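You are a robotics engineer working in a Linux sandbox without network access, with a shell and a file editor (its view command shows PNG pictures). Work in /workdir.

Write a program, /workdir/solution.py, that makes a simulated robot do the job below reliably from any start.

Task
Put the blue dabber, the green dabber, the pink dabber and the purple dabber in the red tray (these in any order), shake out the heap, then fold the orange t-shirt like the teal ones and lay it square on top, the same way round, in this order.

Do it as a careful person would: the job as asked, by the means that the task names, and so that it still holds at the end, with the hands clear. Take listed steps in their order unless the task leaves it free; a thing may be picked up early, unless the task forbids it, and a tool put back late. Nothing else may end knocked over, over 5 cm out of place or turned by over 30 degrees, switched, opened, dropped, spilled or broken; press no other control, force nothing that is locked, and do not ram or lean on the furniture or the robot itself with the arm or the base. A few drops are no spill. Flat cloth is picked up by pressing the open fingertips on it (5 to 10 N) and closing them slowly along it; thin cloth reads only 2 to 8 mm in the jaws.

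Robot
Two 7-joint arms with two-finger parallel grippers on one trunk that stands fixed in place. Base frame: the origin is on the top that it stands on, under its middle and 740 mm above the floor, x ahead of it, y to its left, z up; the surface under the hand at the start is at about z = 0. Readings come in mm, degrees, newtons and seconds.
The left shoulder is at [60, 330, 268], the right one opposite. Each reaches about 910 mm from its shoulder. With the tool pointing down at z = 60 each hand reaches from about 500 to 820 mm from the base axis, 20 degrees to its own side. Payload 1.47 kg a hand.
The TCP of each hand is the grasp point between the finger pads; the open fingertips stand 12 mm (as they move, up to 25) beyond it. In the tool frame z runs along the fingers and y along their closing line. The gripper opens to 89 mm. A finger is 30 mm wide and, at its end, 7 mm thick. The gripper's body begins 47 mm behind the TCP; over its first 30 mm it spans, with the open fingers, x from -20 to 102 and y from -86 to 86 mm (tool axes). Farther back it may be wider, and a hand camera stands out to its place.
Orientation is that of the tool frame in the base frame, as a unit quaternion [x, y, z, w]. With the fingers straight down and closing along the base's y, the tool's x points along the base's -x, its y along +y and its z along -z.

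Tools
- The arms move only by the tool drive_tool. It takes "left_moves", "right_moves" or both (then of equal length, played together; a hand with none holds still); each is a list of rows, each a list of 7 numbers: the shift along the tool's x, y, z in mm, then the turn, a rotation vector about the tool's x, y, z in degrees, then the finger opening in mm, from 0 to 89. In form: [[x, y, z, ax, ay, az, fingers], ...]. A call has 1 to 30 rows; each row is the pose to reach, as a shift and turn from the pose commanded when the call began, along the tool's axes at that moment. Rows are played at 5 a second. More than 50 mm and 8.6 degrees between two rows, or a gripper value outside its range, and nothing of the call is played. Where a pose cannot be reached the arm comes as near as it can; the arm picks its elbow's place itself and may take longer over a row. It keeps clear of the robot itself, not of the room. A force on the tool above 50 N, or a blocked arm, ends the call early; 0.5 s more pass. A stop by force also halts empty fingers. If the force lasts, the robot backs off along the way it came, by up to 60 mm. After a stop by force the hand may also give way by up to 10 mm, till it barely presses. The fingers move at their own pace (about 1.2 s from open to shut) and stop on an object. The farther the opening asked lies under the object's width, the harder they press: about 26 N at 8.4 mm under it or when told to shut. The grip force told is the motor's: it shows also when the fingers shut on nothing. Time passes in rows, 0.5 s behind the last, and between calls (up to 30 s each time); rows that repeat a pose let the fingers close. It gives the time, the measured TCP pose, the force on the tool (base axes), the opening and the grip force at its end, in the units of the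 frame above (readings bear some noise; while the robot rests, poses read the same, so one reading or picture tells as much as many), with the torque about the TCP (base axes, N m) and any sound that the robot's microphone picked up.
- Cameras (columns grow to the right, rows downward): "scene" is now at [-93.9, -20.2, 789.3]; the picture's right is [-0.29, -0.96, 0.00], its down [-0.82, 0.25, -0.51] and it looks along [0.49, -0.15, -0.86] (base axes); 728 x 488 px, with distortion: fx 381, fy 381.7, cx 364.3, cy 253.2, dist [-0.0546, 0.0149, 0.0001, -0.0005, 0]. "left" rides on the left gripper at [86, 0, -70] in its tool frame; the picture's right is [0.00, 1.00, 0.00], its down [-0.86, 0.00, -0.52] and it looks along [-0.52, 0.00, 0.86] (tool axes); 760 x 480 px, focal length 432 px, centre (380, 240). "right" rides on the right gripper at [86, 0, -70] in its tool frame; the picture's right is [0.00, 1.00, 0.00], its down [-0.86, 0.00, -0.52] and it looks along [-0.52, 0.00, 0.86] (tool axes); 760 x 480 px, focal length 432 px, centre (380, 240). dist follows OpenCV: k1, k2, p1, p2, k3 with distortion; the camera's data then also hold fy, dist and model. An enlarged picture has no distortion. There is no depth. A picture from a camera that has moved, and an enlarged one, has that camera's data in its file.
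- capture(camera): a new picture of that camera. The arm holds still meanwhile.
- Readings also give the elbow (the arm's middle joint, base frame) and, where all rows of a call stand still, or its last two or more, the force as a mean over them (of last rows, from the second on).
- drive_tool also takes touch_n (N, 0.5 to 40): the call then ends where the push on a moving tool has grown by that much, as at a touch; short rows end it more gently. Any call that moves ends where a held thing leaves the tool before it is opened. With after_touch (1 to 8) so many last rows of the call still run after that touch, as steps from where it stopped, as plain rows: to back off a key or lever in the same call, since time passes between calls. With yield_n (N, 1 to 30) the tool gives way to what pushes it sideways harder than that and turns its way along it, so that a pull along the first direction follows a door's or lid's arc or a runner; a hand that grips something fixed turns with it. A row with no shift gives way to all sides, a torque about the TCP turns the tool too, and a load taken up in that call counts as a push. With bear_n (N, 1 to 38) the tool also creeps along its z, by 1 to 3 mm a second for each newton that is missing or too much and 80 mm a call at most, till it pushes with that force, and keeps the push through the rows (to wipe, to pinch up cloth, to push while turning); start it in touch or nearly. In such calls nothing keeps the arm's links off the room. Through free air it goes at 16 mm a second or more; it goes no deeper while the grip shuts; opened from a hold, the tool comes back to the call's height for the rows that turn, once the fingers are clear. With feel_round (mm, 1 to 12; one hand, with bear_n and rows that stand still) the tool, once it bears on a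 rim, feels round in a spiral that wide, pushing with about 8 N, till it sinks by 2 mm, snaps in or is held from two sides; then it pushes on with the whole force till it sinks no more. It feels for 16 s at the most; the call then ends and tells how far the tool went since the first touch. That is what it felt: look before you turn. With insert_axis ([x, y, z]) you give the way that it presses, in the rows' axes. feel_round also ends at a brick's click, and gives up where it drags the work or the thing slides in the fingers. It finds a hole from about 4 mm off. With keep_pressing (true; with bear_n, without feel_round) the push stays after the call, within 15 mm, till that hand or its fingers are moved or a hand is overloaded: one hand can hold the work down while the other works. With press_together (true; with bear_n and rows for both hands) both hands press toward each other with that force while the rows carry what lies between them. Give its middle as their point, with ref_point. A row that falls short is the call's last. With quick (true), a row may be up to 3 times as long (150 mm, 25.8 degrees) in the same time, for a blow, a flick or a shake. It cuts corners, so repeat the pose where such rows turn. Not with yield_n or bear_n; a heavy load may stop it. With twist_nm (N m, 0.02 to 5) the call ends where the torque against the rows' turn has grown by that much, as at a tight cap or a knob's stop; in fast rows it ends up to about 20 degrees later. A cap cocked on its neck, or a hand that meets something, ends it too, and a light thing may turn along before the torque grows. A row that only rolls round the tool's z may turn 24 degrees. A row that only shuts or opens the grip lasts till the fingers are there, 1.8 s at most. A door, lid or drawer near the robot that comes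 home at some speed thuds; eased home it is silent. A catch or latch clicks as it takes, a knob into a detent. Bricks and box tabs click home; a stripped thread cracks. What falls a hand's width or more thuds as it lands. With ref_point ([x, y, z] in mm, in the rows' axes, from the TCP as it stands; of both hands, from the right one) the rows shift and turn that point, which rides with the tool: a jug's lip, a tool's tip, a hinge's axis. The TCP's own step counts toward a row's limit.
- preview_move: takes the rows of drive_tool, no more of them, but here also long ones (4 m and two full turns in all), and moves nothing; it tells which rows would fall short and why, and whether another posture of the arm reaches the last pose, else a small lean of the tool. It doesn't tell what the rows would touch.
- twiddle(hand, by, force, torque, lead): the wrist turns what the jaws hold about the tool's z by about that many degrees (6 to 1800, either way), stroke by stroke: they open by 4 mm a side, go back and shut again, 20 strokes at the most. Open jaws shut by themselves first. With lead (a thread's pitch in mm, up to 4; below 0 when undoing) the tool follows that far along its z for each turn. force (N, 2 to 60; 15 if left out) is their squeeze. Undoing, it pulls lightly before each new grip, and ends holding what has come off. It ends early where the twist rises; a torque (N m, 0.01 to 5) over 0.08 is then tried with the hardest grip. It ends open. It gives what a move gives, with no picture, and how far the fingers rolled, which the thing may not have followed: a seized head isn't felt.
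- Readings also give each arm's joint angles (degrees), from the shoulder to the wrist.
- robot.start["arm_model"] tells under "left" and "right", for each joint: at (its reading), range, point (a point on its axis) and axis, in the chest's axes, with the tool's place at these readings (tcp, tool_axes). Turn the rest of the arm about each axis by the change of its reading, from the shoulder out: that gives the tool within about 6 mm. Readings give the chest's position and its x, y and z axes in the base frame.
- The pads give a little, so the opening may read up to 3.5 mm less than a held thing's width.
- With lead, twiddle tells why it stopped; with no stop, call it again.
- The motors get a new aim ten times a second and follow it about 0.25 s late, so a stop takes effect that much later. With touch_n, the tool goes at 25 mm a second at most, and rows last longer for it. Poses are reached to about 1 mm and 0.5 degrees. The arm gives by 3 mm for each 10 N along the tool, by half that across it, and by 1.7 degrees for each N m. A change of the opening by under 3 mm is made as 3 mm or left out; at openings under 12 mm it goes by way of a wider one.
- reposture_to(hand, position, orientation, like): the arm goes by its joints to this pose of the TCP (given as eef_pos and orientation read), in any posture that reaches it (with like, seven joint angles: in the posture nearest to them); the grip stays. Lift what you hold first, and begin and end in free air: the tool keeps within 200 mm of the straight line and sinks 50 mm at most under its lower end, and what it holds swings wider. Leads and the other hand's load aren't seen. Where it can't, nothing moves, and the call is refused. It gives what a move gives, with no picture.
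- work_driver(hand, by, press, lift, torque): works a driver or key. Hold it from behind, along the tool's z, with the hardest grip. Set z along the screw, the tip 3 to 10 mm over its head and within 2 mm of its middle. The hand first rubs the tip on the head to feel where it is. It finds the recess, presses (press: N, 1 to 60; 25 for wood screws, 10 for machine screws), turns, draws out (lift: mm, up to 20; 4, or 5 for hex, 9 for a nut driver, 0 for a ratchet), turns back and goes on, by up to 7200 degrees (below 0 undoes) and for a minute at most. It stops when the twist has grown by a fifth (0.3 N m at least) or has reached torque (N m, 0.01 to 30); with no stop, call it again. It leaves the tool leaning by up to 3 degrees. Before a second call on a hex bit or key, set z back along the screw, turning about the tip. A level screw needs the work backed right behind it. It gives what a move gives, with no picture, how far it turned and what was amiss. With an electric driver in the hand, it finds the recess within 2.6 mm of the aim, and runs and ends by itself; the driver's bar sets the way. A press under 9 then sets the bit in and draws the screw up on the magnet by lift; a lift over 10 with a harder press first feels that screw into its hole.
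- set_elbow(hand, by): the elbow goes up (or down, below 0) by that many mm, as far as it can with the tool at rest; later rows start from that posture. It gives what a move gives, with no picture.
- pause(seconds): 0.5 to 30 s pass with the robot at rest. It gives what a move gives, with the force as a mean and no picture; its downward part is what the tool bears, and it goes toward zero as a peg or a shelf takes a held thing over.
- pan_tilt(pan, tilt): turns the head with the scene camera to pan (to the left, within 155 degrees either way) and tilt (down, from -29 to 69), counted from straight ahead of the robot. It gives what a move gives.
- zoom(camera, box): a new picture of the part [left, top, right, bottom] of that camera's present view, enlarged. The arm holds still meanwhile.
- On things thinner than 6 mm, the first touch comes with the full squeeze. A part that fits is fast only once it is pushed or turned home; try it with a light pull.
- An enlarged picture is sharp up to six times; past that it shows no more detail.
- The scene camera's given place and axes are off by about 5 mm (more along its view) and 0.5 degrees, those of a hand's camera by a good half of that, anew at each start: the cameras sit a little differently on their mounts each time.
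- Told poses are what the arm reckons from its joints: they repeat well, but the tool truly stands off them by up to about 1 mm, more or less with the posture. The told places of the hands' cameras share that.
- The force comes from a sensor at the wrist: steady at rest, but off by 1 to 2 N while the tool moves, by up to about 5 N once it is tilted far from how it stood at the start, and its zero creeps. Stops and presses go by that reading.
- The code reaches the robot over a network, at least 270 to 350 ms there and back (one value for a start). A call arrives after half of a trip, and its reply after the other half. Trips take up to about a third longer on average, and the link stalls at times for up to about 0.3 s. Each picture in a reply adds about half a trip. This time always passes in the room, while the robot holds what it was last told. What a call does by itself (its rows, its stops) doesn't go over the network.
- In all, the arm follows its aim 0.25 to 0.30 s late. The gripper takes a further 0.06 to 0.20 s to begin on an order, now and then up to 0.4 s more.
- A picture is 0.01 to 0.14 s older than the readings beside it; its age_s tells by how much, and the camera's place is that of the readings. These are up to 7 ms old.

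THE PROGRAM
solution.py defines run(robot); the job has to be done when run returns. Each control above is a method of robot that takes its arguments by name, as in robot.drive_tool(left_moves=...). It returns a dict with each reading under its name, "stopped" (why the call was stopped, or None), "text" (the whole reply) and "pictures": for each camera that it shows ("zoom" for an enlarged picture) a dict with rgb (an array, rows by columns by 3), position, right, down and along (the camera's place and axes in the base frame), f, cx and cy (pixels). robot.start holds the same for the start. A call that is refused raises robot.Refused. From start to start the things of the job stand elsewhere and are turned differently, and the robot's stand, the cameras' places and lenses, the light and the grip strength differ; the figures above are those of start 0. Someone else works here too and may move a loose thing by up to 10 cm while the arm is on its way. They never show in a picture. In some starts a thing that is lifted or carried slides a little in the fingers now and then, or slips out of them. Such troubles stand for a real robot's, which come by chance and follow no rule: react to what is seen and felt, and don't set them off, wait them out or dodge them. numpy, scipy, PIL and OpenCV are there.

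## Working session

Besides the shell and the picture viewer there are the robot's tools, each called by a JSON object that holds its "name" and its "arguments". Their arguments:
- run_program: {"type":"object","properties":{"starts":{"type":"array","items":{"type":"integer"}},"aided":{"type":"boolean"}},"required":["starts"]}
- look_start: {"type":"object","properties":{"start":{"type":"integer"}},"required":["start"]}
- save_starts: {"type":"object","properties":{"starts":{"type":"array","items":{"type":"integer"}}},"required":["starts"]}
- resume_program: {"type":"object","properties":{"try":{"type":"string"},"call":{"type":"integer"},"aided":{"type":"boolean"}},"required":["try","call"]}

Start 0 reads:
time: 0.0
left_eef_pos: [388.6, -49.2, 283.4]
left_orientation: [0.0, 1.0, 0.0, 0.0]
left_contact_force: [0.0, 0.0, 0.0]
left_moment: [0.0, 0.0, 0.0]
left_gripper_width: 88.9
left_grasp_force: 0.2
left_joint angles: [45.0, 4.5, 4.3, 102.5, -0.4, 73.0, -130.7]
left_elbow: [111.0, 274.0, 556.0]
right_eef_pos: [422.1, -482.3, 308.2]
right_orientation: [0.0, 1.0, 0.0, 0.001]
right_contact_force: [0.0, 0.0, 0.0]
right_moment: [0.0, 0.0, 0.0]
right_gripper_width: 88.9
right_grasp_force: 0.0
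right_joint angles: [-63.7, -21.0, 34.6, 120.7, 12.1, 77.1, 146.3]
right_elbow: [57.9, -258.9, 556.8]
chest position: [0.1, 0.0, 268.0]
chest axes: [[1.0, -0.0002, 0.0], [0.0002, 1.0, 0.0], [0.0, 0.0, 1.0]]
head pan, tilt: [-17.0, 59.3]
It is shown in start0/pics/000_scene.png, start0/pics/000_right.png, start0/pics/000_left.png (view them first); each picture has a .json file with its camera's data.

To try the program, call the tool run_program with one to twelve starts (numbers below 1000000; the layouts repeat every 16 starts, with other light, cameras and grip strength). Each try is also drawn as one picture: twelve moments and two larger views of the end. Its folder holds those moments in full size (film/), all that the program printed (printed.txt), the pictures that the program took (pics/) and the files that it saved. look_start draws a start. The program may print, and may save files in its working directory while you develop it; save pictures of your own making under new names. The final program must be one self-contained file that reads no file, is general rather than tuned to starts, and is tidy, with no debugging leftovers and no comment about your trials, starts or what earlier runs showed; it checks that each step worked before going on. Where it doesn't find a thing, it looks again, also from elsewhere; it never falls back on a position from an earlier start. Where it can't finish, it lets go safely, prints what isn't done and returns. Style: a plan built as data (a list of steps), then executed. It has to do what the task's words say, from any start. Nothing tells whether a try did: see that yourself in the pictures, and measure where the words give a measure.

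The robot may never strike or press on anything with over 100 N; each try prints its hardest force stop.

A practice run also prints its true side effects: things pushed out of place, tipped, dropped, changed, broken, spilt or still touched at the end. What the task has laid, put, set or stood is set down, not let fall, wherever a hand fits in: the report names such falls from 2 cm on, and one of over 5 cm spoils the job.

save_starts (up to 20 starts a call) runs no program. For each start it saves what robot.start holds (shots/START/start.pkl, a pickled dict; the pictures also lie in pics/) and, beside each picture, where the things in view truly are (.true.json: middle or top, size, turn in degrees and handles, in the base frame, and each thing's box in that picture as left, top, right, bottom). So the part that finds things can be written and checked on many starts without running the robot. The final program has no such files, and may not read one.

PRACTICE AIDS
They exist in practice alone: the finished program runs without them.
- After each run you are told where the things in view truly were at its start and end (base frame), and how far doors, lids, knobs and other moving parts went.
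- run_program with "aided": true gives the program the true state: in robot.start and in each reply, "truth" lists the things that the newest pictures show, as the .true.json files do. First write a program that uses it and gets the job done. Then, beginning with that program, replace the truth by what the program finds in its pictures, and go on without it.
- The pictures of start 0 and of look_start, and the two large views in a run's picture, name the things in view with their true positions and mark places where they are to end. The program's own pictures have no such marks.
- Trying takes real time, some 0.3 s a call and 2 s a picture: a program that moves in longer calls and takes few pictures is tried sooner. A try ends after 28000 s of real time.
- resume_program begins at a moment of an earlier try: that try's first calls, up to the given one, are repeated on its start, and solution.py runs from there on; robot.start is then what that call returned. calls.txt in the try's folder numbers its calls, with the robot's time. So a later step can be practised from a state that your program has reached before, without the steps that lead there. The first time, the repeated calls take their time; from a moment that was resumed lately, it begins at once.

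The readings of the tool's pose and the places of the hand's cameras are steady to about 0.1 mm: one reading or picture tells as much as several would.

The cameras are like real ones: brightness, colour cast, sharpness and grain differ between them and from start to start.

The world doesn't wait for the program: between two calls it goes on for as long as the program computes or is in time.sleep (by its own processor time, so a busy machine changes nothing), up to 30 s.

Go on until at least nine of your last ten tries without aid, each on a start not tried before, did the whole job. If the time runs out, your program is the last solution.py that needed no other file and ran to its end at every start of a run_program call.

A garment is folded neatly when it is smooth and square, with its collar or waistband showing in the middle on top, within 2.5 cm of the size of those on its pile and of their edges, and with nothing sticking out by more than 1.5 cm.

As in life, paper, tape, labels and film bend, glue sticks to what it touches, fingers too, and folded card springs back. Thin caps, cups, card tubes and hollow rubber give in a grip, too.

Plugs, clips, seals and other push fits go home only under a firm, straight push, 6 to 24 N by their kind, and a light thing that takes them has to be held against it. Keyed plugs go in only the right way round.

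```bash
cd /workdir && ls -laR . | head -50 && cat start0/pics/*.json; nproc; free -g; python3 -V
```

```text
.:
total 16
drwxr-xr-x  4 agent agent 4096 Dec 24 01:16 .
drwxr-xr-x 22 root  root  4096 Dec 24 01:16 ..
drwxr-xr-x  2 agent agent 4096 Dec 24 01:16 pics
drwxr-xr-x  3 agent agent 4096 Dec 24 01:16 start0

./pics:
total 8
drwxr-xr-x 2 agent agent 4096 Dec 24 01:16 .
drwxr-xr-x 4 agent agent 4096 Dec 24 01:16 ..

./start0:
total 12
drwxr-xr-x 3 agent agent 4096 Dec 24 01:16 .
drwxr-xr-x 4 agent agent 4096 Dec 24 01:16 ..
drwxr-xr-x 2 agent agent 4096 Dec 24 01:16 pics

./start0/pics:
total 1348
drwxr-xr-x 2 agent agent   4096 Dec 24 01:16 .
drwxr-xr-x 3 agent agent   4096 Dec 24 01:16 ..
-rw-r--r-- 1 agent agent    194 Jan  1  1970 000_left.json
-rw-r--r-- 1 agent agent 371683 Jan  1  1970 000_left.png
-rw-r--r-- 1 agent agent    194 Jan  1  1970 000_right.json
-rw-r--r-- 1 agent agent 507828 Jan  1  1970 000_right.png
-rw-r--r-- 1 agent agent    272 Jan  1  1970 000_scene.json
-rw-r--r-- 1 agent agent 476784 Jan  1  1970 000_scene.png
{"position": [302.6, -48.8, 353.4], "right": [-0.0005, 1.0, -0.0006], "down": [0.8561, 0.0007, 0.5168], "along": [0.5168, -0.0002, -0.8561], "f": 431.5, "cx": 380.0, "cy": 240.0, "age_s": 0.092}{"position": [334.7, -481.9, 377.9], "right": [-0.0003, 1.0, -0.0001], "down": [0.8556, 0.0004, 0.5177], "along": [0.5177, 0.0001, -0.8556], "f": 431.5, "cx": 380.0, "cy": 240.0, "age_s": 0.089}{"position": [-93.9, -20.2, 789.3], "right": [-0.2933, -0.956, 0.0], "down": [-0.8223, 0.2523, -0.51], "along": [0.4876, -0.1496, -0.8602], "f": 381.0, "cx": 364.3, "cy": 253.2, "fy": 381.7, "dist": [-0.0546, 0.0149, 0.0001, -0.0005, 0], "model": "radial", "age_s": 0.103}2
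               total        used        free      shared  buff/cache   available
Mem:               3           0           3           0           0           3
Swap:              0           0           0
Python 3.13.15
```

View /workdir/start0/pics/000_scene.png

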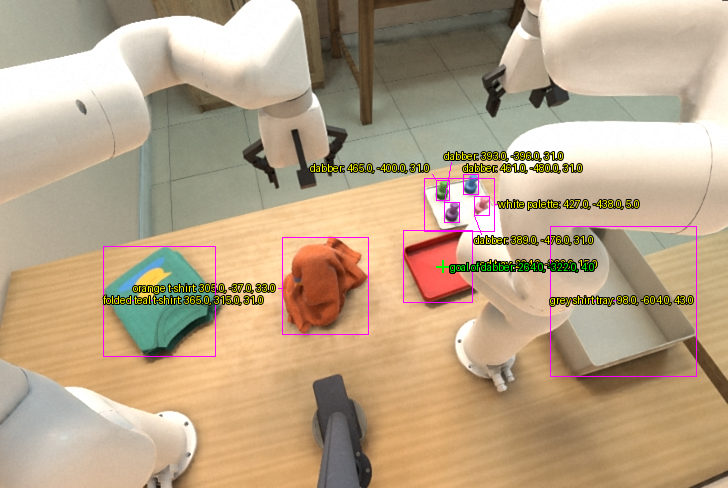

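View /workdir/start0/pics/000_right.png

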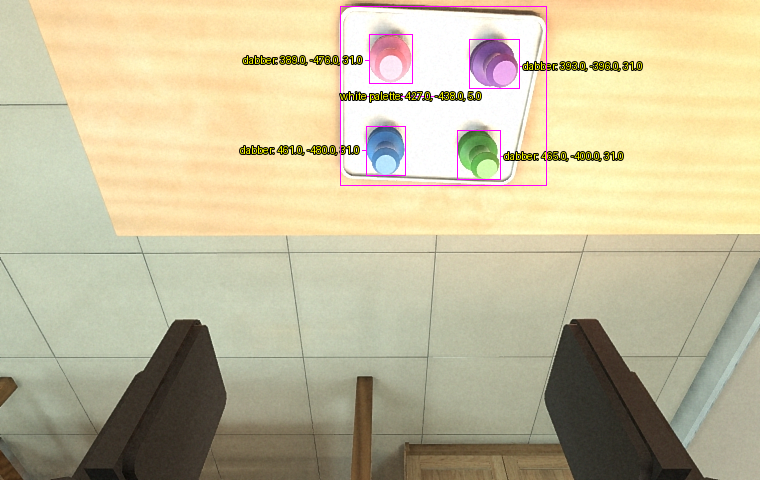

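View /workdir/start0/pics/000_left.png

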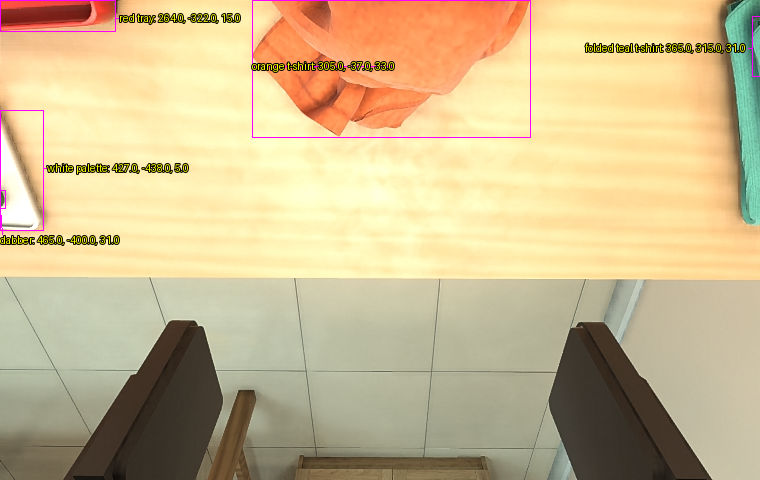

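{"name": "save_starts", "arguments": {"starts": [0,1,2,3,4,5,6,7,8,9,10,11,12,13,14,15]}}

```text
shots/0: start.pkl, pics/000_scene.true.json, pics/000_right.true.json, pics/000_left.true.json
shots/1: start.pkl, pics/000_scene.true.json, pics/000_right.true.json, pics/000_left.true.json
shots/2: start.pkl, pics/000_scene.true.json, pics/000_right.true.json, pics/000_left.true.json
shots/3: start.pkl, pics/000_scene.true.json, pics/000_right.true.json, pics/000_left.true.json
shots/4: start.pkl, pics/000_scene.true.json, pics/000_right.true.json, pics/000_left.true.json
shots/5: start.pkl, pics/000_scene.true.json, pics/000_right.true.json, pics/000_left.true.json
shots/6: start.pkl, pics/000_scene.true.json, pics/000_right.true.json, pics/000_left.true.json
shots/7: start.pkl, pics/000_scene.true.json, pics/000_right.true.json, pics/000_left.true.json
shots/8: start.pkl, pics/000_scene.true.json, pics/000_right.true.json, pics/000_left.true.json
shots/9: start.pkl, pics/000_scene.true.json, pics/000_right.true.json, pics/000_left.true.json
shots/10: start.pkl, pics/000_scene.true.json, pics/000_right.true.json, pics/000_left.true.json
shots/11: start.pkl, pics/000_scene.true.json, pics/000_right.true.json, pics/000_left.true.json
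shots/12: start.pkl, pics/000_scene.true.json, pics/000_right.true.json, pics/000_left.true.json
shots/13: start.pkl, pics/000_scene.true.json, pics/000_right.true.json, pics/000_left.true.json
shots/14: start.pkl, pics/000_scene.true.json, pics/000_right.true.json, pics/000_left.true.json
shots/15: start.pkl, pics/000_scene.true.json, pics/000_right.true.json, pics/000_left.true.json
```

```bash
cd /workdir && cat shots/0/pics/000_scene.true.json; echo; python3 -c "
import pickle, numpy as np
d=pickle.load(open('shots/0/start.pkl','rb'))
for k,v in d.items():
    if k=='pictures':
        for c,p in v.items(): print(c,{a:(b if a!='rgb' else b.shape) for a,b in p.items()})
    else: print(k,':',v)
"
python3 -c "
from PIL import Image
import pickle
for j in range(2):
  W=Image.new('RGB',(728*2,488*4))
  for i in range(8):
    d=pickle.load(open(f'shots/{i+8*j}/start.pkl','rb'))
    W.paste(Image.fromarray(d['pictures']['scene']['rgb']),((i%2)*728,(i//2)*488))
  W.save(f'pics/all{j}.png')
"; pip list 2>/dev/null; which gcc g++ cc clang
```

```text
{"time_s": 0.0, "things": [{"name": "dabber", "centre": [461.0, -480.0, 31.0], "size": [33.0, 33.0, 53.0], "yaw": -93.0, "tilt": 0, "foot_top_z": [4.0, 57.0], "box": [463, 174, 478, 194]}, {"name": "red tray", "top": [264.0, -322.0, 4.0], "size": [148.0, 128.0], "yaw": 93.0}, {"name": "dabber", "centre": [465.0, -400.0, 31.0], "size": [33.0, 33.0, 53.0], "yaw": -93.0, "tilt": 0, "foot_top_z": [4.0, 57.0], "box": [436, 180, 449, 200]}, {"name": "dabber", "centre": [389.0, -476.0, 31.0], "size": [33.0, 33.0, 53.0], "yaw": -93.0, "tilt": 0, "foot_top_z": [4.0, 57.0], "box": [474, 196, 489, 215]}, {"name": "dabber", "centre": [393.0, -396.0, 31.0], "size": [33.0, 33.0, 53.0], "yaw": -93.0, "tilt": 0, "foot_top_z": [4.0, 57.0], "box":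 [444, 202, 459, 222]}, {"name": "orange t-shirt", "centre": [305.0, -37.0, 33.0], "corners": [[400.0, -90.0, 30.0], [302.0, 54.0, 4.0], [200.0, 26.0, 4.0], [291.0, -144.0, 8.0]], "top_z": 116.0, "own_corners": [[231.0, -35.0, 2.0], [295.0, -30.0, 2.0], [346.0, -134.0, 1.0], [248.0, 41.0, 1.0]], "lies_open": 0.2, "neck": [394.0, -54.0, 2.0], "box": [282, 237, 368, 334]}, {"name": "white palette", "centre": [427.0, -438.0, 5.0], "size": [160.0, 140.0, 9.0], "yaw": 87.0, "tilt": 0, "foot_top_z": [0.0, 9.0], "box": [424, 178, 494, 231]}, {"name": "red tray", "centre": [264.0, -322.0, 15.0], "size": [160.0, 140.0, 30.0], "yaw": 93.0, "tilt": 0, "foot_top_z": [0.0, 30.0], "box": [403, 230, 472, 302]}, {"name": "folded teal t-shirt", "centre": [365.0, 315.0, 31.0], "size": [189.0, 229.0, 21.0], "yaw": 118.0, "tilt": 0, "foot_top_z": [21.0, 42.0], "box": [103, 246, 215, 356]}, {"name": "grey shirt tray", "centre": [98.0, -604.0, 43.0], "size": [240.0, 310.0, 85.0], "yaw": 88.0, "tilt": 0, "foot_top_z": [0.0, 85.0], "box": [550, 226, 696, 376]}]}
stopped : None
text : time: 0.0
left_eef_pos: [388.6, -49.2, 283.4]
left_orientation: [0.0, 1.0, 0.0, 0.0]
left_contact_force: [0.0, 0.0, 0.0]
left_moment: [0.0, 0.0, 0.0]
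left_gripper_width: 88.9
left_grasp_force: 0.2
left_joint angles: [45.0, 4.5, 4.3, 102.5, -0.4, 73.0, -130.7]
left_elbow: [111.0, 274.0, 556.0]
right_eef_pos: [422.1, -482.3, 308.2]
right_orientation: [0.0, 1.0, 0.0, 0.001]
right_contact_force: [0.0, 0.0, 0.0]
right_moment: [0.0, 0.0, 0.0]
right_gripper_width: 88.9
right_grasp_force: 0.0
right_joint angles: [-63.7, -21.0, 34.6, 120.7, 12.1, 77.1, 146.3]
right_elbow: [57.9, -258.9, 556.8]
chest position: [0.1, 0.0, 268.0]
chest axes: [[1.0, -0.0002, 0.0], [0.0002, 1.0, 0.0], [0.0, 0.0, 1.0]]
head pan, tilt: [-17.0, 59.3]
time : 0.0
left_eef_pos : [388.6, -49.2, 283.4]
left_orientation : [0.0, 1.0, 0.0, 0.0]
left_contact_force : [0.0, 0.0, 0.0]
left_moment : [0.0, 0.0, 0.0]
left_gripper_width : 88.9
left_grasp_force : 0.2
left_joint angles : [45.0, 4.5, 4.3, 102.5, -0.4, 73.0, -130.7]
left_elbow : [111.0, 274.0, 556.0]
right_eef_pos : [422.1, -482.3, 308.2]
right_orientation : [0.0, 1.0, 0.0, 0.001]
right_contact_force : [0.0, 0.0, 0.0]
right_moment : [0.0, 0.0, 0.0]
right_gripper_width : 88.9
right_grasp_force : 0.0
right_joint angles : [-63.7, -21.0, 34.6, 120.7, 12.1, 77.1, 146.3]
right_elbow : [57.9, -258.9, 556.8]
chest position : [0.1, 0.0, 268.0]
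chest axes : [[1.0, -0.0002, 0.0], [0.0002, 1.0, 0.0], [0.0, 0.0, 1.0]]
head pan, tilt : [-17.0, 59.3]
scene {'position': array([-93.9, -20.2, 789.3]), 'right': array([-0.2933, -0.956 ,  0.    ]), 'down': array([-0.8223,  0.2523, -0.51  ]), 'along': array([ 0.4876, -0.1496, -0.8602]), 'f': 381.0, 'cx': 364.3, 'cy': 253.2, 'fy': 381.7, 'dist': array([-0.0546,  0.0149,  0.0001, -0.0005,  0.    ]), 'model': 'radial', 'age_s': 0.103, 'rgb': (488, 728, 3)}
right {'position': array([ 334.7, -481.9,  377.9]), 'right': array([-3.e-04,  1.e+00, -1.e-04]), 'down': array([8.556e-01, 4.000e-04, 5.177e-01]), 'along': array([ 5.177e-01,  1.000e-04, -8.556e-01]), 'f': 431.5, 'cx': 380.0, 'cy': 240.0, 'age_s': 0.089, 'rgb': (480, 760, 3)}
left {'position': array([302.6, -48.8, 353.4]), 'right': array([-5.e-04,  1.e+00, -6.e-04]), 'down': array([8.561e-01, 7.000e-04, 5.168e-01]), 'along': array([ 5.168e-01, -2.000e-04, -8.561e-01]), 'f': 431.5, 'cx': 380.0, 'cy': 240.0, 'age_s': 0.092, 'rgb': (480, 760, 3)}
arm_model : {'left': {'at': [44.98, 4.51, 4.29, 102.48, -0.35, 72.99, -130.67], 'range': [[-175.0, 175.0], [-116.0, 118.0], [-175.0, 175.0], [-3.0, 181.0], [-175.0, 175.0], [-95.0, 178.0], [-175.0, 175.0]], 'point': [[60.0, 330.0, 0.0], [60.0, 330.0, 0.0], [76.3, 313.7, 292.1], [110.5, 274.0, 288.0], [338.9, 8.6, 262.1], [338.9, 8.6, 262.1], [388.5, -49.1, 165.1]], 'axis': [[0.0, 0.0, -1.0], [0.7068, 0.7074, 0.0], [-0.0557, 0.0556, -0.9969], [0.7576, 0.6527, -0.0059], [-0.6229, 0.7257, 0.2921], [0.7588, 0.6514, 0.0], [-0.0003, 0.0003, 1.0]], 'slides': [False, False, False, False, False, False, False], 'tcp': [388.5, -49.1, 15.3], 'tool_axes': [[-1.0, 0.0004, -0.0003], [0.0004, 1.0, -0.0003], [0.0003, -0.0003, -1.0]]}, 'right': {'at': [-63.74, -21.01, 34.56, 120.65, 12.08, 77.13, 146.31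], 'range': [[-175.0, 175.0], [-116.0, 118.0], [-175.0, 175.0], [-3.0, 181.0], [-175.0, 175.0], [-95.0, 178.0], [-175.0, 175.0]], 'point': [[60.0, -330.0, 0.0], [60.0, -330.0, 0.0], [13.5, -235.8, 273.6], [58.1, -258.8, 289.1], [358.9, -440.1, 286.9], [358.9, -440.1, 286.9], [422.2, -482.2, 190.0]], 'axis': [[0.0, 0.0, 1.0], [0.8968, 0.4424, 0.0], [-0.1586, 0.3215, 0.9335], [0.5043, 0.8392, -0.2034], [0.8111, -0.5412, -0.222], [0.5551, 0.8318, 0.0007], [0.001, 0.0001, -1.0]], 'slides': [False, False, False, False, False, False, False], 'tcp': [422.3, -482.2, 40.2], 'tool_axes': [[-1.0, 0.0006, -0.001], [0.0006, 1.0, 0.0001], [0.001, 0.0001, -1.0]]}}which: no gcc in (/usr/local/sbin:/usr/local/bin:/usr/sbin:/usr/bin:/sbin:/bin)
which: no g++ in (/usr/local/sbin:/usr/local/bin:/usr/sbin:/usr/bin:/sbin:/bin)
which: no cc in (/usr/local/sbin:/usr/local/bin:/usr/sbin:/usr/bin:/sbin:/bin)
which: no clang in (/usr/local/sbin:/usr/local/bin:/usr/sbin:/usr/bin:/sbin:/bin)
```

View /workdir/pics/all0.png

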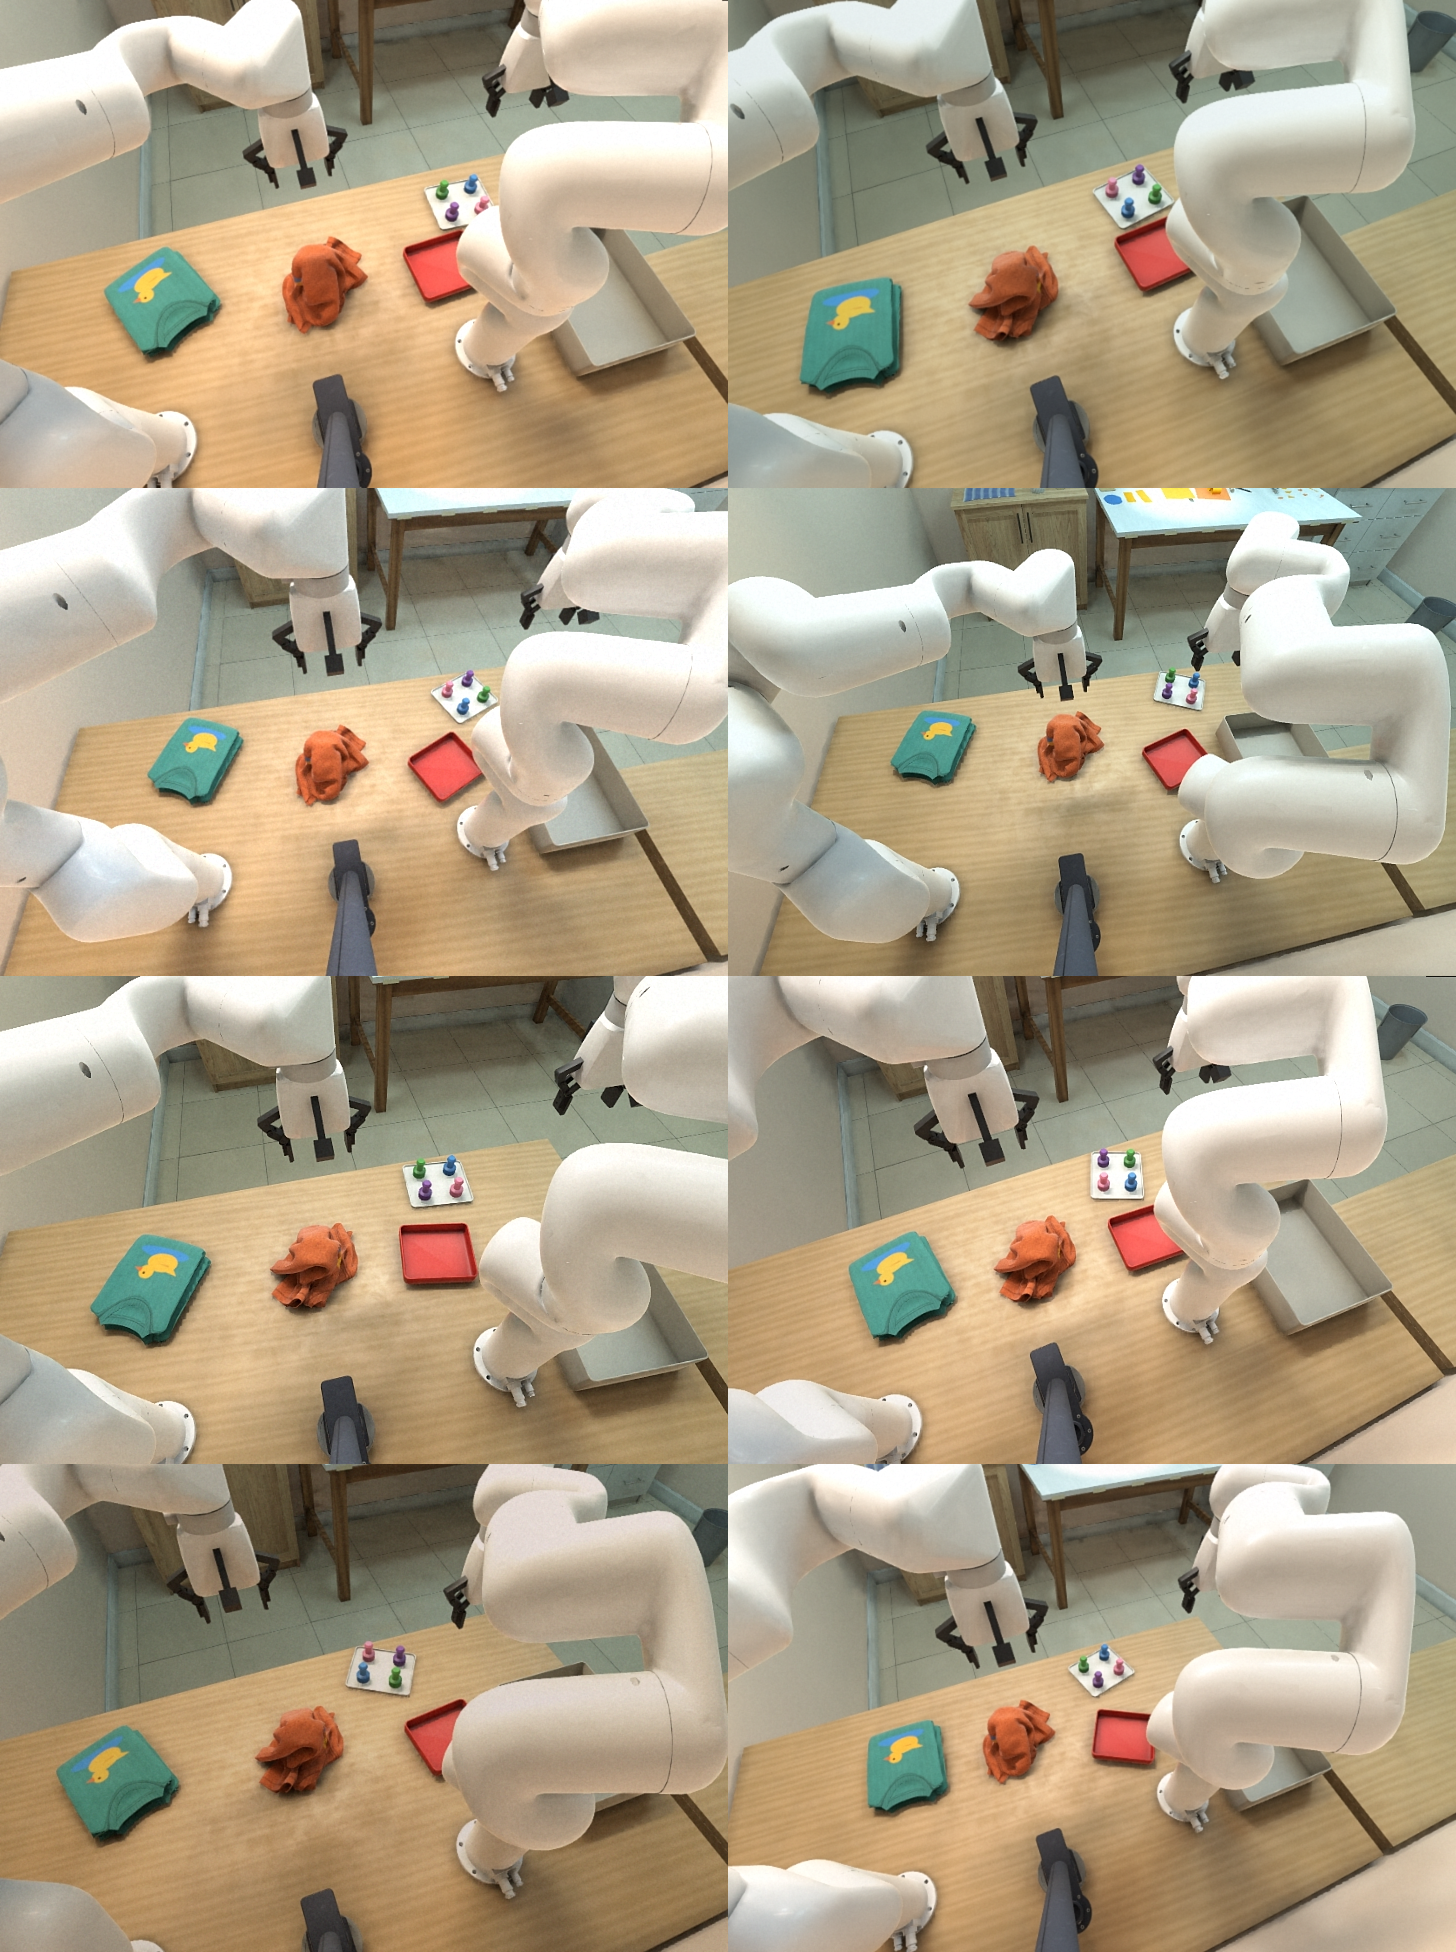

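View /workdir/pics/all1.png

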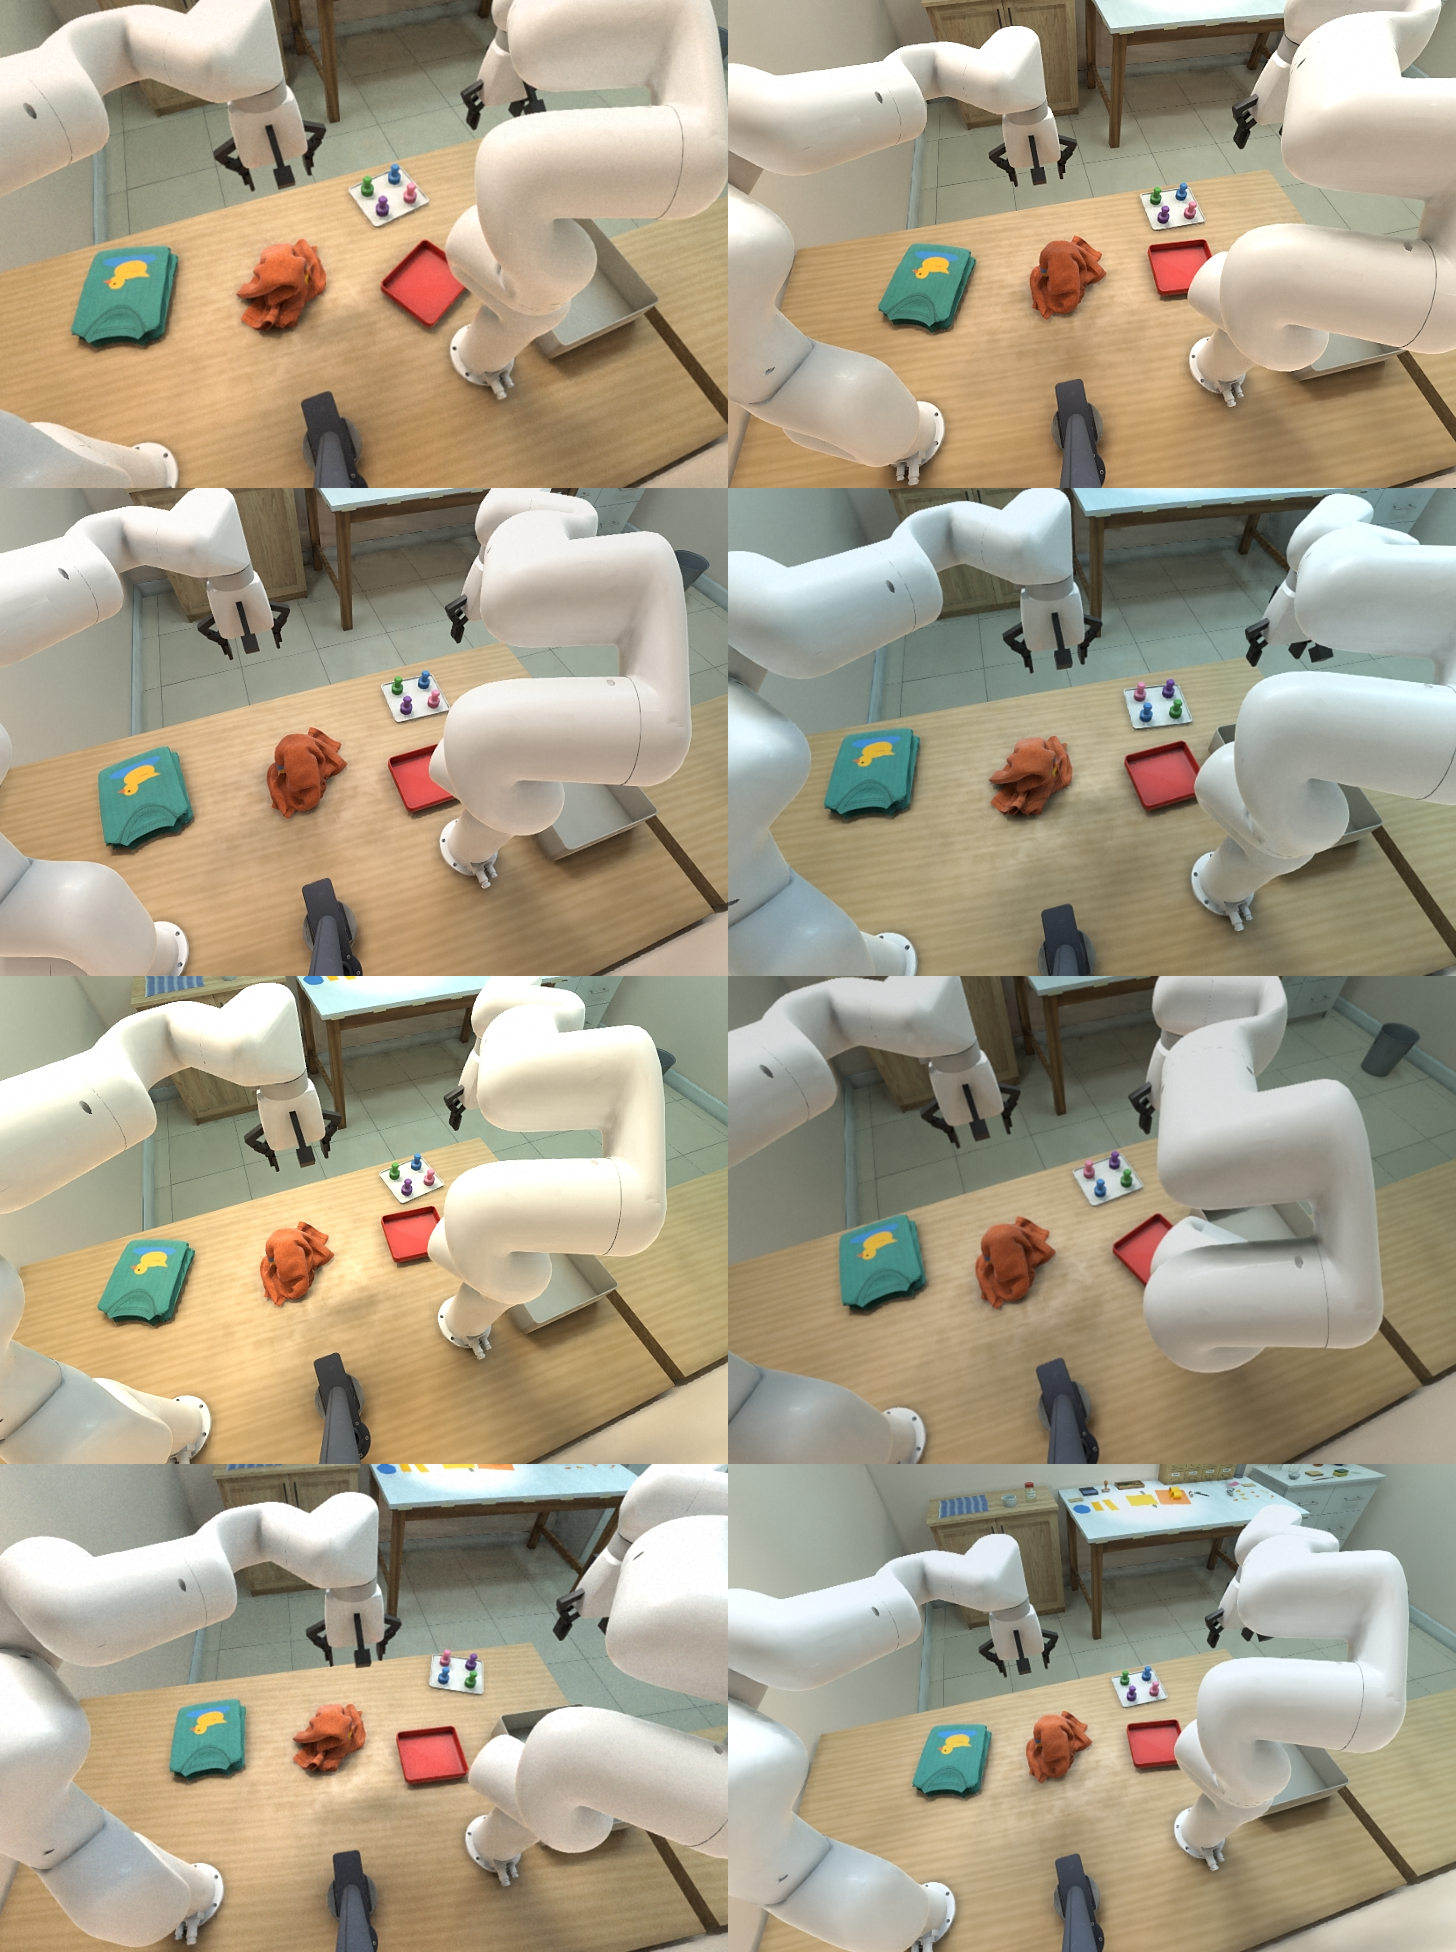

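```bash
cd /workdir && python3 -c "
import json,pickle
for s in range(16):
    t=json.load(open(f'shots/{s}/pics/000_scene.true.json'))['things']
    d=pickle.load(open(f'shots/{s}/start.pkl','rb'))
    o=[x for x in t if 'orange' in x['name']][0]
    print(s,'heap',o['centre'],o['own_corners'],o['neck'],o['top_z'])
for s in range(16):
    t=json.load(open(f'shots/{s}/pics/000_scene.true.json'))['things']
    d=pickle.load(open(f'shots/{s}/start.pkl','rb'))
    print(s,[(x['name'][:8],[int(v) for v in x['centre']],x['yaw']) for x in t if 'centre' in x and 'yaw' in x and x['name']!='dabber'], d['pictures']['scene']['position'],d['pictures']['scene']['f'])
for s in range(16):
    d=pickle.load(open(f'shots/{s}/start.pkl','rb'))
    print(s,d['left_eef_pos'],d['right_eef_pos'],d['left_joint angles'],d['right_joint angles'],d['head pan, tilt'])
"; python3 -c "
import numpy,scipy,cv2,PIL;print(numpy.__version__,scipy.__version__,cv2.__version__,PIL.__version__)
import pkgutil;print([m.name for m in pkgutil.iter_modules() if 'site-packages' in str(m.module_finder)])"
```

```text
0 heap [305.0, -37.0, 33.0] [[231.0, -35.0, 2.0], [295.0, -30.0, 2.0], [346.0, -134.0, 1.0], [248.0, 41.0, 1.0]] [394.0, -54.0, 2.0] 116.0
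1 heap [295.0, -3.0, 33.0] [[369.0, -5.0, 2.0], [305.0, -10.0, 2.0], [254.0, 94.0, 1.0], [352.0, -81.0, 1.0]] [206.0, 14.0, 2.0] 116.0
2 heap [305.0, 13.0, 33.0] [[231.0, 15.0, 2.0], [295.0, 20.0, 2.0], [346.0, -84.0, 1.0], [248.0, 91.0, 1.0]] [394.0, -4.0, 2.0] 116.0
3 heap [405.0, -37.0, 33.0] [[331.0, -35.0, 2.0], [395.0, -30.0, 2.0], [446.0, -134.0, 1.0], [348.0, 41.0, 1.0]] [494.0, -54.0, 2.0] 116.0
4 heap [345.0, -3.0, 33.0] [[419.0, -5.0, 2.0], [355.0, -10.0, 2.0], [304.0, 94.0, 1.0], [402.0, -81.0, 1.0]] [256.0, 14.0, 2.0] 116.0
5 heap [295.0, -53.0, 33.0] [[369.0, -55.0, 2.0], [305.0, -60.0, 2.0], [254.0, 44.0, 1.0], [352.0, -131.0, 1.0]] [206.0, -36.0, 2.0] 116.0
6 heap [395.0, -53.0, 33.0] [[469.0, -55.0, 2.0], [405.0, -60.0, 2.0], [354.0, 44.0, 1.0], [452.0, -131.0, 1.0]] [306.0, -36.0, 2.0] 116.0
7 heap [355.0, 13.0, 33.0] [[281.0, 15.0, 2.0], [345.0, 20.0, 2.0], [396.0, -84.0, 1.0], [298.0, 91.0, 1.0]] [444.0, -4.0, 2.0] 116.0
8 heap [345.0, -3.0, 33.0] [[419.0, -5.0, 2.0], [355.0, -10.0, 2.0], [304.0, 94.0, 1.0], [402.0, -81.0, 1.0]] [256.0, 14.0, 2.0] 116.0
9 heap [355.0, -37.0, 33.0] [[281.0, -35.0, 2.0], [345.0, -30.0, 2.0], [396.0, -134.0, 1.0], [298.0, 41.0, 1.0]] [444.0, -54.0, 2.0] 116.0
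10 heap [355.0, -37.0, 33.0] [[281.0, -35.0, 2.0], [345.0, -30.0, 2.0], [396.0, -134.0, 1.0], [298.0, 41.0, 1.0]] [444.0, -54.0, 2.0] 116.0
11 heap [395.0, -3.0, 33.0] [[469.0, -5.0, 2.0], [405.0, -10.0, 2.0], [354.0, 94.0, 1.0], [452.0, -81.0, 1.0]] [306.0, 14.0, 2.0] 116.0
12 heap [355.0, 13.0, 33.0] [[281.0, 15.0, 2.0], [345.0, 20.0, 2.0], [396.0, -84.0, 1.0], [298.0, 91.0, 1.0]] [444.0, -4.0, 2.0] 116.0
13 heap [355.0, 13.0, 33.0] [[281.0, 15.0, 2.0], [345.0, 20.0, 2.0], [396.0, -84.0, 1.0], [298.0, 91.0, 1.0]] [444.0, -4.0, 2.0] 116.0
14 heap [395.0, -3.0, 33.0] [[469.0, -5.0, 2.0], [405.0, -10.0, 2.0], [354.0, 94.0, 1.0], [452.0, -81.0, 1.0]] [306.0, 14.0, 2.0] 116.0
15 heap [405.0, -37.0, 33.0] [[331.0, -35.0, 2.0], [395.0, -30.0, 2.0], [446.0, -134.0, 1.0], [348.0, 41.0, 1.0]] [494.0, -54.0, 2.0] 116.0
0 [('white pa', [427, -438, 5], 87.0), ('red tray', [264, -322, 15], 93.0), ('folded t', [365, 315, 31], 118.0), ('grey shi', [98, -604, 43], 88.0)] [-93.9 -20.2 789.3] 381.0
1 [('white pa', [441, -346, 5], -81.0), ('red tray', [269, -328, 15], 93.0), ('grey shi', [95, -562, 43], 88.0)] [-96.1 -25.1 788.7] 398.8
2 [('white pa', [459, -419, 5], -68.0), ('grey shi', [136, -561, 43], 89.0), ('red tray', [241, -291, 15], 114.0)] [-92.2 -11.9 788.9] 327.4
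3 [('red tray', [303, -338, 15], 107.0), ('white pa', [558, -437, 5], 63.0), ('grey shi', [220, -600, 43], 88.0)] [-89.7 -13.5 791.9] 316.7
4 [('red tray', [313, -269, 15], 80.0), ('white pa', [515, -339, 5], 85.0), ('grey shi', [118, -557, 43], 87.0)] [-89.3 -16.3 792.9] 396.1
5 [('white pa', [454, -328, 5], -23.0), ('red tray', [249, -317, 15], 88.0)] [-96.6 -26.3 788.7] 364.6
6 [('red tray', [314, -367, 15], 97.0), ('white pa', [554, -298, 5], -121.0), ('grey shi', [206, -610, 43], 89.0)] [-90.1 -25.6 795.1] 413.8
7 [('grey shi', [127, -553, 43], 89.0), ('white pa', [497, -290, 5], 106.0), ('red tray', [259, -260, 15], 62.0)] [-94.9 -25.1 789.9] 323.5
8 [('white pa', [500, -308, 5], 100.0), ('grey shi', [160, -560, 43], 92.0), ('red tray', [240, -292, 15], 118.0)] [-94.  -25.5 790.9] 404.9
9 [('red tray', [312, -340, 15], 85.0), ('folded t', [402, 303, 31], 69.0), ('white pa', [515, -384, 5], 89.0), ('folded t', [393, 300, 10], 66.0), ('grey shi', [135, -608, 43], 89.0)] [-90.2 -16.  791.8] 350.5
10 [('white pa', [483, -387, 5], 87.0), ('red tray', [241, -314, 15], 89.0), ('grey shi', [122, -603, 43], 90.0), ('folded t', [406, 333, 31], 97.0), ('folded t', [395, 323, 10], 95.0)] [-92.1 -24.5 792.4] 364.6
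11 [('grey shi', [222, -553, 43], 90.0), ('white pa', [533, -357, 5], -95.0), ('red tray', [321, -301, 15], 94.0)] [-87.8 -18.4 795.1] 384.2
12 [('white pa', [512, -398, 5], 98.0), ('red tray', [321, -320, 15], 84.0), ('grey shi', [137, -559, 43], 91.0)] [-92.6 -24.5 792. ] 336.3
13 [('red tray', [253, -316, 15], 107.0), ('white pa', [508, -301, 5], -86.0), ('grey shi', [158, -559, 43], 89.0), ('folded t', [466, 313, 31], 91.0), ('folded t', [456, 308, 10], 89.0)] [-94.2 -25.9 790.8] 362.6
14 [('red tray', [299, -248, 15], 88.0), ('grey shi', [189, -550, 43], 90.0), ('white pa', [561, -406, 5], -111.0)] [-85.8 -12.2 792. ] 346.3
15 [('red tray', [329, -324, 15], 81.0), ('grey shi', [202, -613, 43], 88.0), ('folded t', [439, 258, 31], 75.0), ('white pa', [557, -356, 5], 89.0), ('folded t', [430, 258, 10], 72.0)] [-87.3 -20.7 796.4] 311.1
0 [388.6, -49.2, 283.4] [422.1, -482.3, 308.2] [45.0, 4.5, 4.3, 102.5, -0.4, 73.0, -130.7] [-63.7, -21.0, 34.6, 120.7, 12.1, 77.1, 146.3] [-17.0, 59.3]
1 [390.1, -38.5, 298.0] [433.9, -470.7, 292.5] [44.5, 2.9, 3.7, 102.0, -0.2, 75.1, -131.7] [-73.5, -22.9, 44.9, 121.6, 16.5, 75.6, 144.8] [-21.4, 59.7]
2 [318.7, -28.1, 373.8] [415.3, -510.3, 316.3] [48.3, -6.5, 5.4, 100.2, 0.6, 86.3, -126.5] [-74.3, -21.2, 39.7, 118.1, 13.7, 78.9, 140.8] [-10.0, 59.6]
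3 [389.7, -39.9, 278.6] [370.5, -382.7, 317.5] [43.0, 3.4, 5.4, 104.6, -0.3, 72.0, -131.4] [-47.4, -37.5, 27.4, 131.0, 16.3, 83.6, 153.1] [-10.9, 57.2]
4 [388.4, -44.4, 322.2] [378.5, -517.0, 343.1] [43.4, 3.7, 5.5, 97.0, -0.3, 79.4, -131.1] [-57.9, -23.1, 21.9, 118.9, 8.5, 82.8, 141.3] [-12.9, 56.4]
5 [318.6, -31.2, 374.0] [434.8, -461.9, 285.6] [51.8, -6.1, 2.4, 99.7, 0.2, 86.4, -125.8] [-71.6, -23.3, 44.6, 123.1, 16.5, 74.4, 145.6] [-22.6, 59.8]
6 [493.7, -4.3, 343.3] [390.1, -421.4, 289.8] [21.9, 15.2, 19.2, 79.8, -5.0, 85.8, -139.1] [-58.6, -33.3, 34.0, 131.4, 18.3, 77.9, 146.8] [-20.1, 54.7]
7 [319.4, -29.2, 373.9] [361.3, -475.1, 318.3] [35.7, -6.6, 17.0, 99.9, 1.9, 86.4, -127.4] [-55.4, -31.2, 22.7, 128.3, 11.7, 81.1, 142.4] [-21.1, 58.8]
8 [388.3, -51.9, 296.2] [418.8, -485.5, 267.5] [45.0, 4.7, 4.5, 100.1, -0.4, 75.1, -130.4] [-67.6, -21.7, 38.5, 127.0, 14.1, 70.9, 144.4] [-21.1, 58.1]
9 [462.4, -15.6, 266.1] [361.0, -440.3, 372.3] [24.8, 11.0, 17.5, 97.7, -3.4, 71.8, -136.9] [-54.4, -33.4, 23.5, 120.5, 12.8, 90.7, 145.8] [-12.9, 57.3]
10 [514.0, -7.7, 281.1] [390.3, -446.3, 301.3] [18.6, 18.7, 22.1, 85.8, -7.2, 76.9, -138.8] [-60.0, -30.7, 32.0, 128.5, 16.0, 78.6, 145.0] [-19.8, 56.8]
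11 [454.5, -86.5, 298.5] [388.2, -509.8, 285.0] [43.8, 19.5, 3.6, 80.2, -1.5, 80.3, -132.6] [-65.0, -23.9, 30.6, 127.4, 12.4, 73.9, 140.0] [-14.3, 54.6]
12 [385.7, -67.5, 336.3] [389.1, -456.5, 313.9] [48.4, 7.1, 2.5, 90.7, -0.3, 82.3, -129.1] [-60.3, -29.6, 30.7, 126.1, 14.8, 80.3, 144.5] [-20.0, 57.2]
13 [462.4, -15.2, 317.9] [354.2, -349.1, 330.2] [31.0, 10.4, 10.9, 89.7, -2.0, 80.2, -138.0] [-53.2, -45.8, 32.3, 130.8, 22.5, 90.2, 150.6] [-21.5, 58.0]
14 [385.2, -70.3, 317.3] [329.1, -498.2, 374.0] [45.4, 7.2, 5.9, 93.6, -0.7, 79.3, -128.6] [-51.4, -31.3, 13.4, 120.8, 7.1, 89.8, 140.2] [-9.3, 55.4]
15 [462.2, -3.3, 291.7] [401.9, -499.1, 310.1] [32.7, 8.6, 7.7, 96.2, -1.3, 75.3, -139.8] [-68.6, -23.9, 34.9, 122.2, 13.7, 78.2, 141.0] [-15.9, 53.7]
2.3.5 1.16.1 4.12.0 12.3.0
['OpenGL', 'PIL', 'absl', 'etils', 'fsspec', 'glfw', 'importlib_resources', 'mujoco', 'numpy', 'scipy', 'typing_extensions', 'zipp']
```

{"name": "look_start", "arguments": {"start": 1}}

```text
time: 0.0
left_eef_pos: [390.1, -38.5, 298.0]
left_orientation: [0.0, 1.0, 0.0, 0.0]
left_contact_force: [0.0, 0.0, 0.0]
left_moment: [0.0, 0.0, 0.0]
left_gripper_width: 88.8
left_grasp_force: 0.0
left_joint angles: [44.5, 2.9, 3.7, 102.0, -0.2, 75.1, -131.7]
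left_elbow: [105.9, 280.0, 557.9]
right_eef_pos: [433.9, -470.7, 292.5]
right_orientation: [0.0, 1.0, 0.0, 0.0]
right_contact_force: [0.0, 0.0, 0.0]
right_moment: [0.0, 0.0, 0.0]
right_gripper_width: 88.8
right_grasp_force: 0.1
right_joint angles: [-73.5, -22.9, 44.9, 121.6, 16.5, 75.6, 144.8]
right_elbow: [73.2, -243.1, 552.0]
chest position: [0.1, 0.1, 268.0]
chest axes: [[1.0, -0.0002, 0.0], [0.0002, 1.0, 0.0], [0.0, 0.0, 1.0]]
head pan, tilt: [-21.4, 59.7]
pictures: runs/002_start1/pics/000_scene.png, runs/002_start1/pics/000_right.png, runs/002_start1/pics/000_left.png
```

View /workdir/runs/002_start1/pics/000_scene.png

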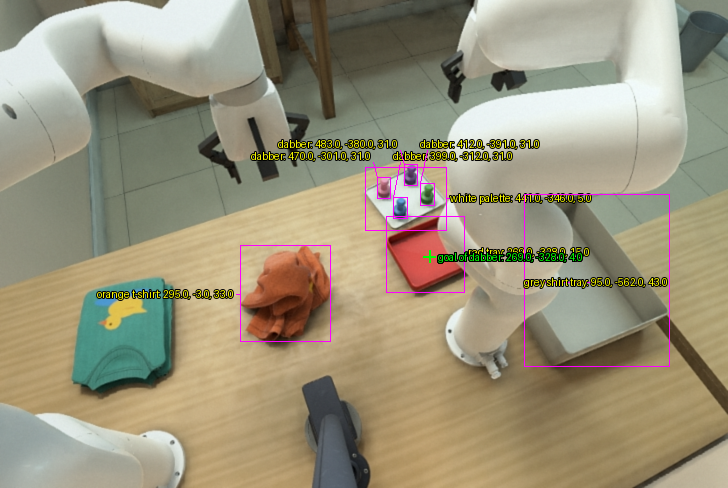

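```bash
cd /workdir && python3 -c "
import json,pickle,glob
for s in range(16):
  seen=set()
  for f in glob.glob(f'shots/{s}/pics/*.true.json'):
    for x in json.load(open(f))['things']:
        if 'teal' in x['name']:
            x.pop('box'); seen.add(str(x))
  print(s,seen)
"; python3 -c "import mujoco;print(mujoco.__version__)"; lscpu | head -20
```

```text
3.10.0Traceback (most recent call last):
  File "<string>", line 8, in <module>
    x.pop('box'); seen.add(str(x))
    ~~~~~^^^^^^^
KeyError: 'box'
bash: lscpu: command not found
```

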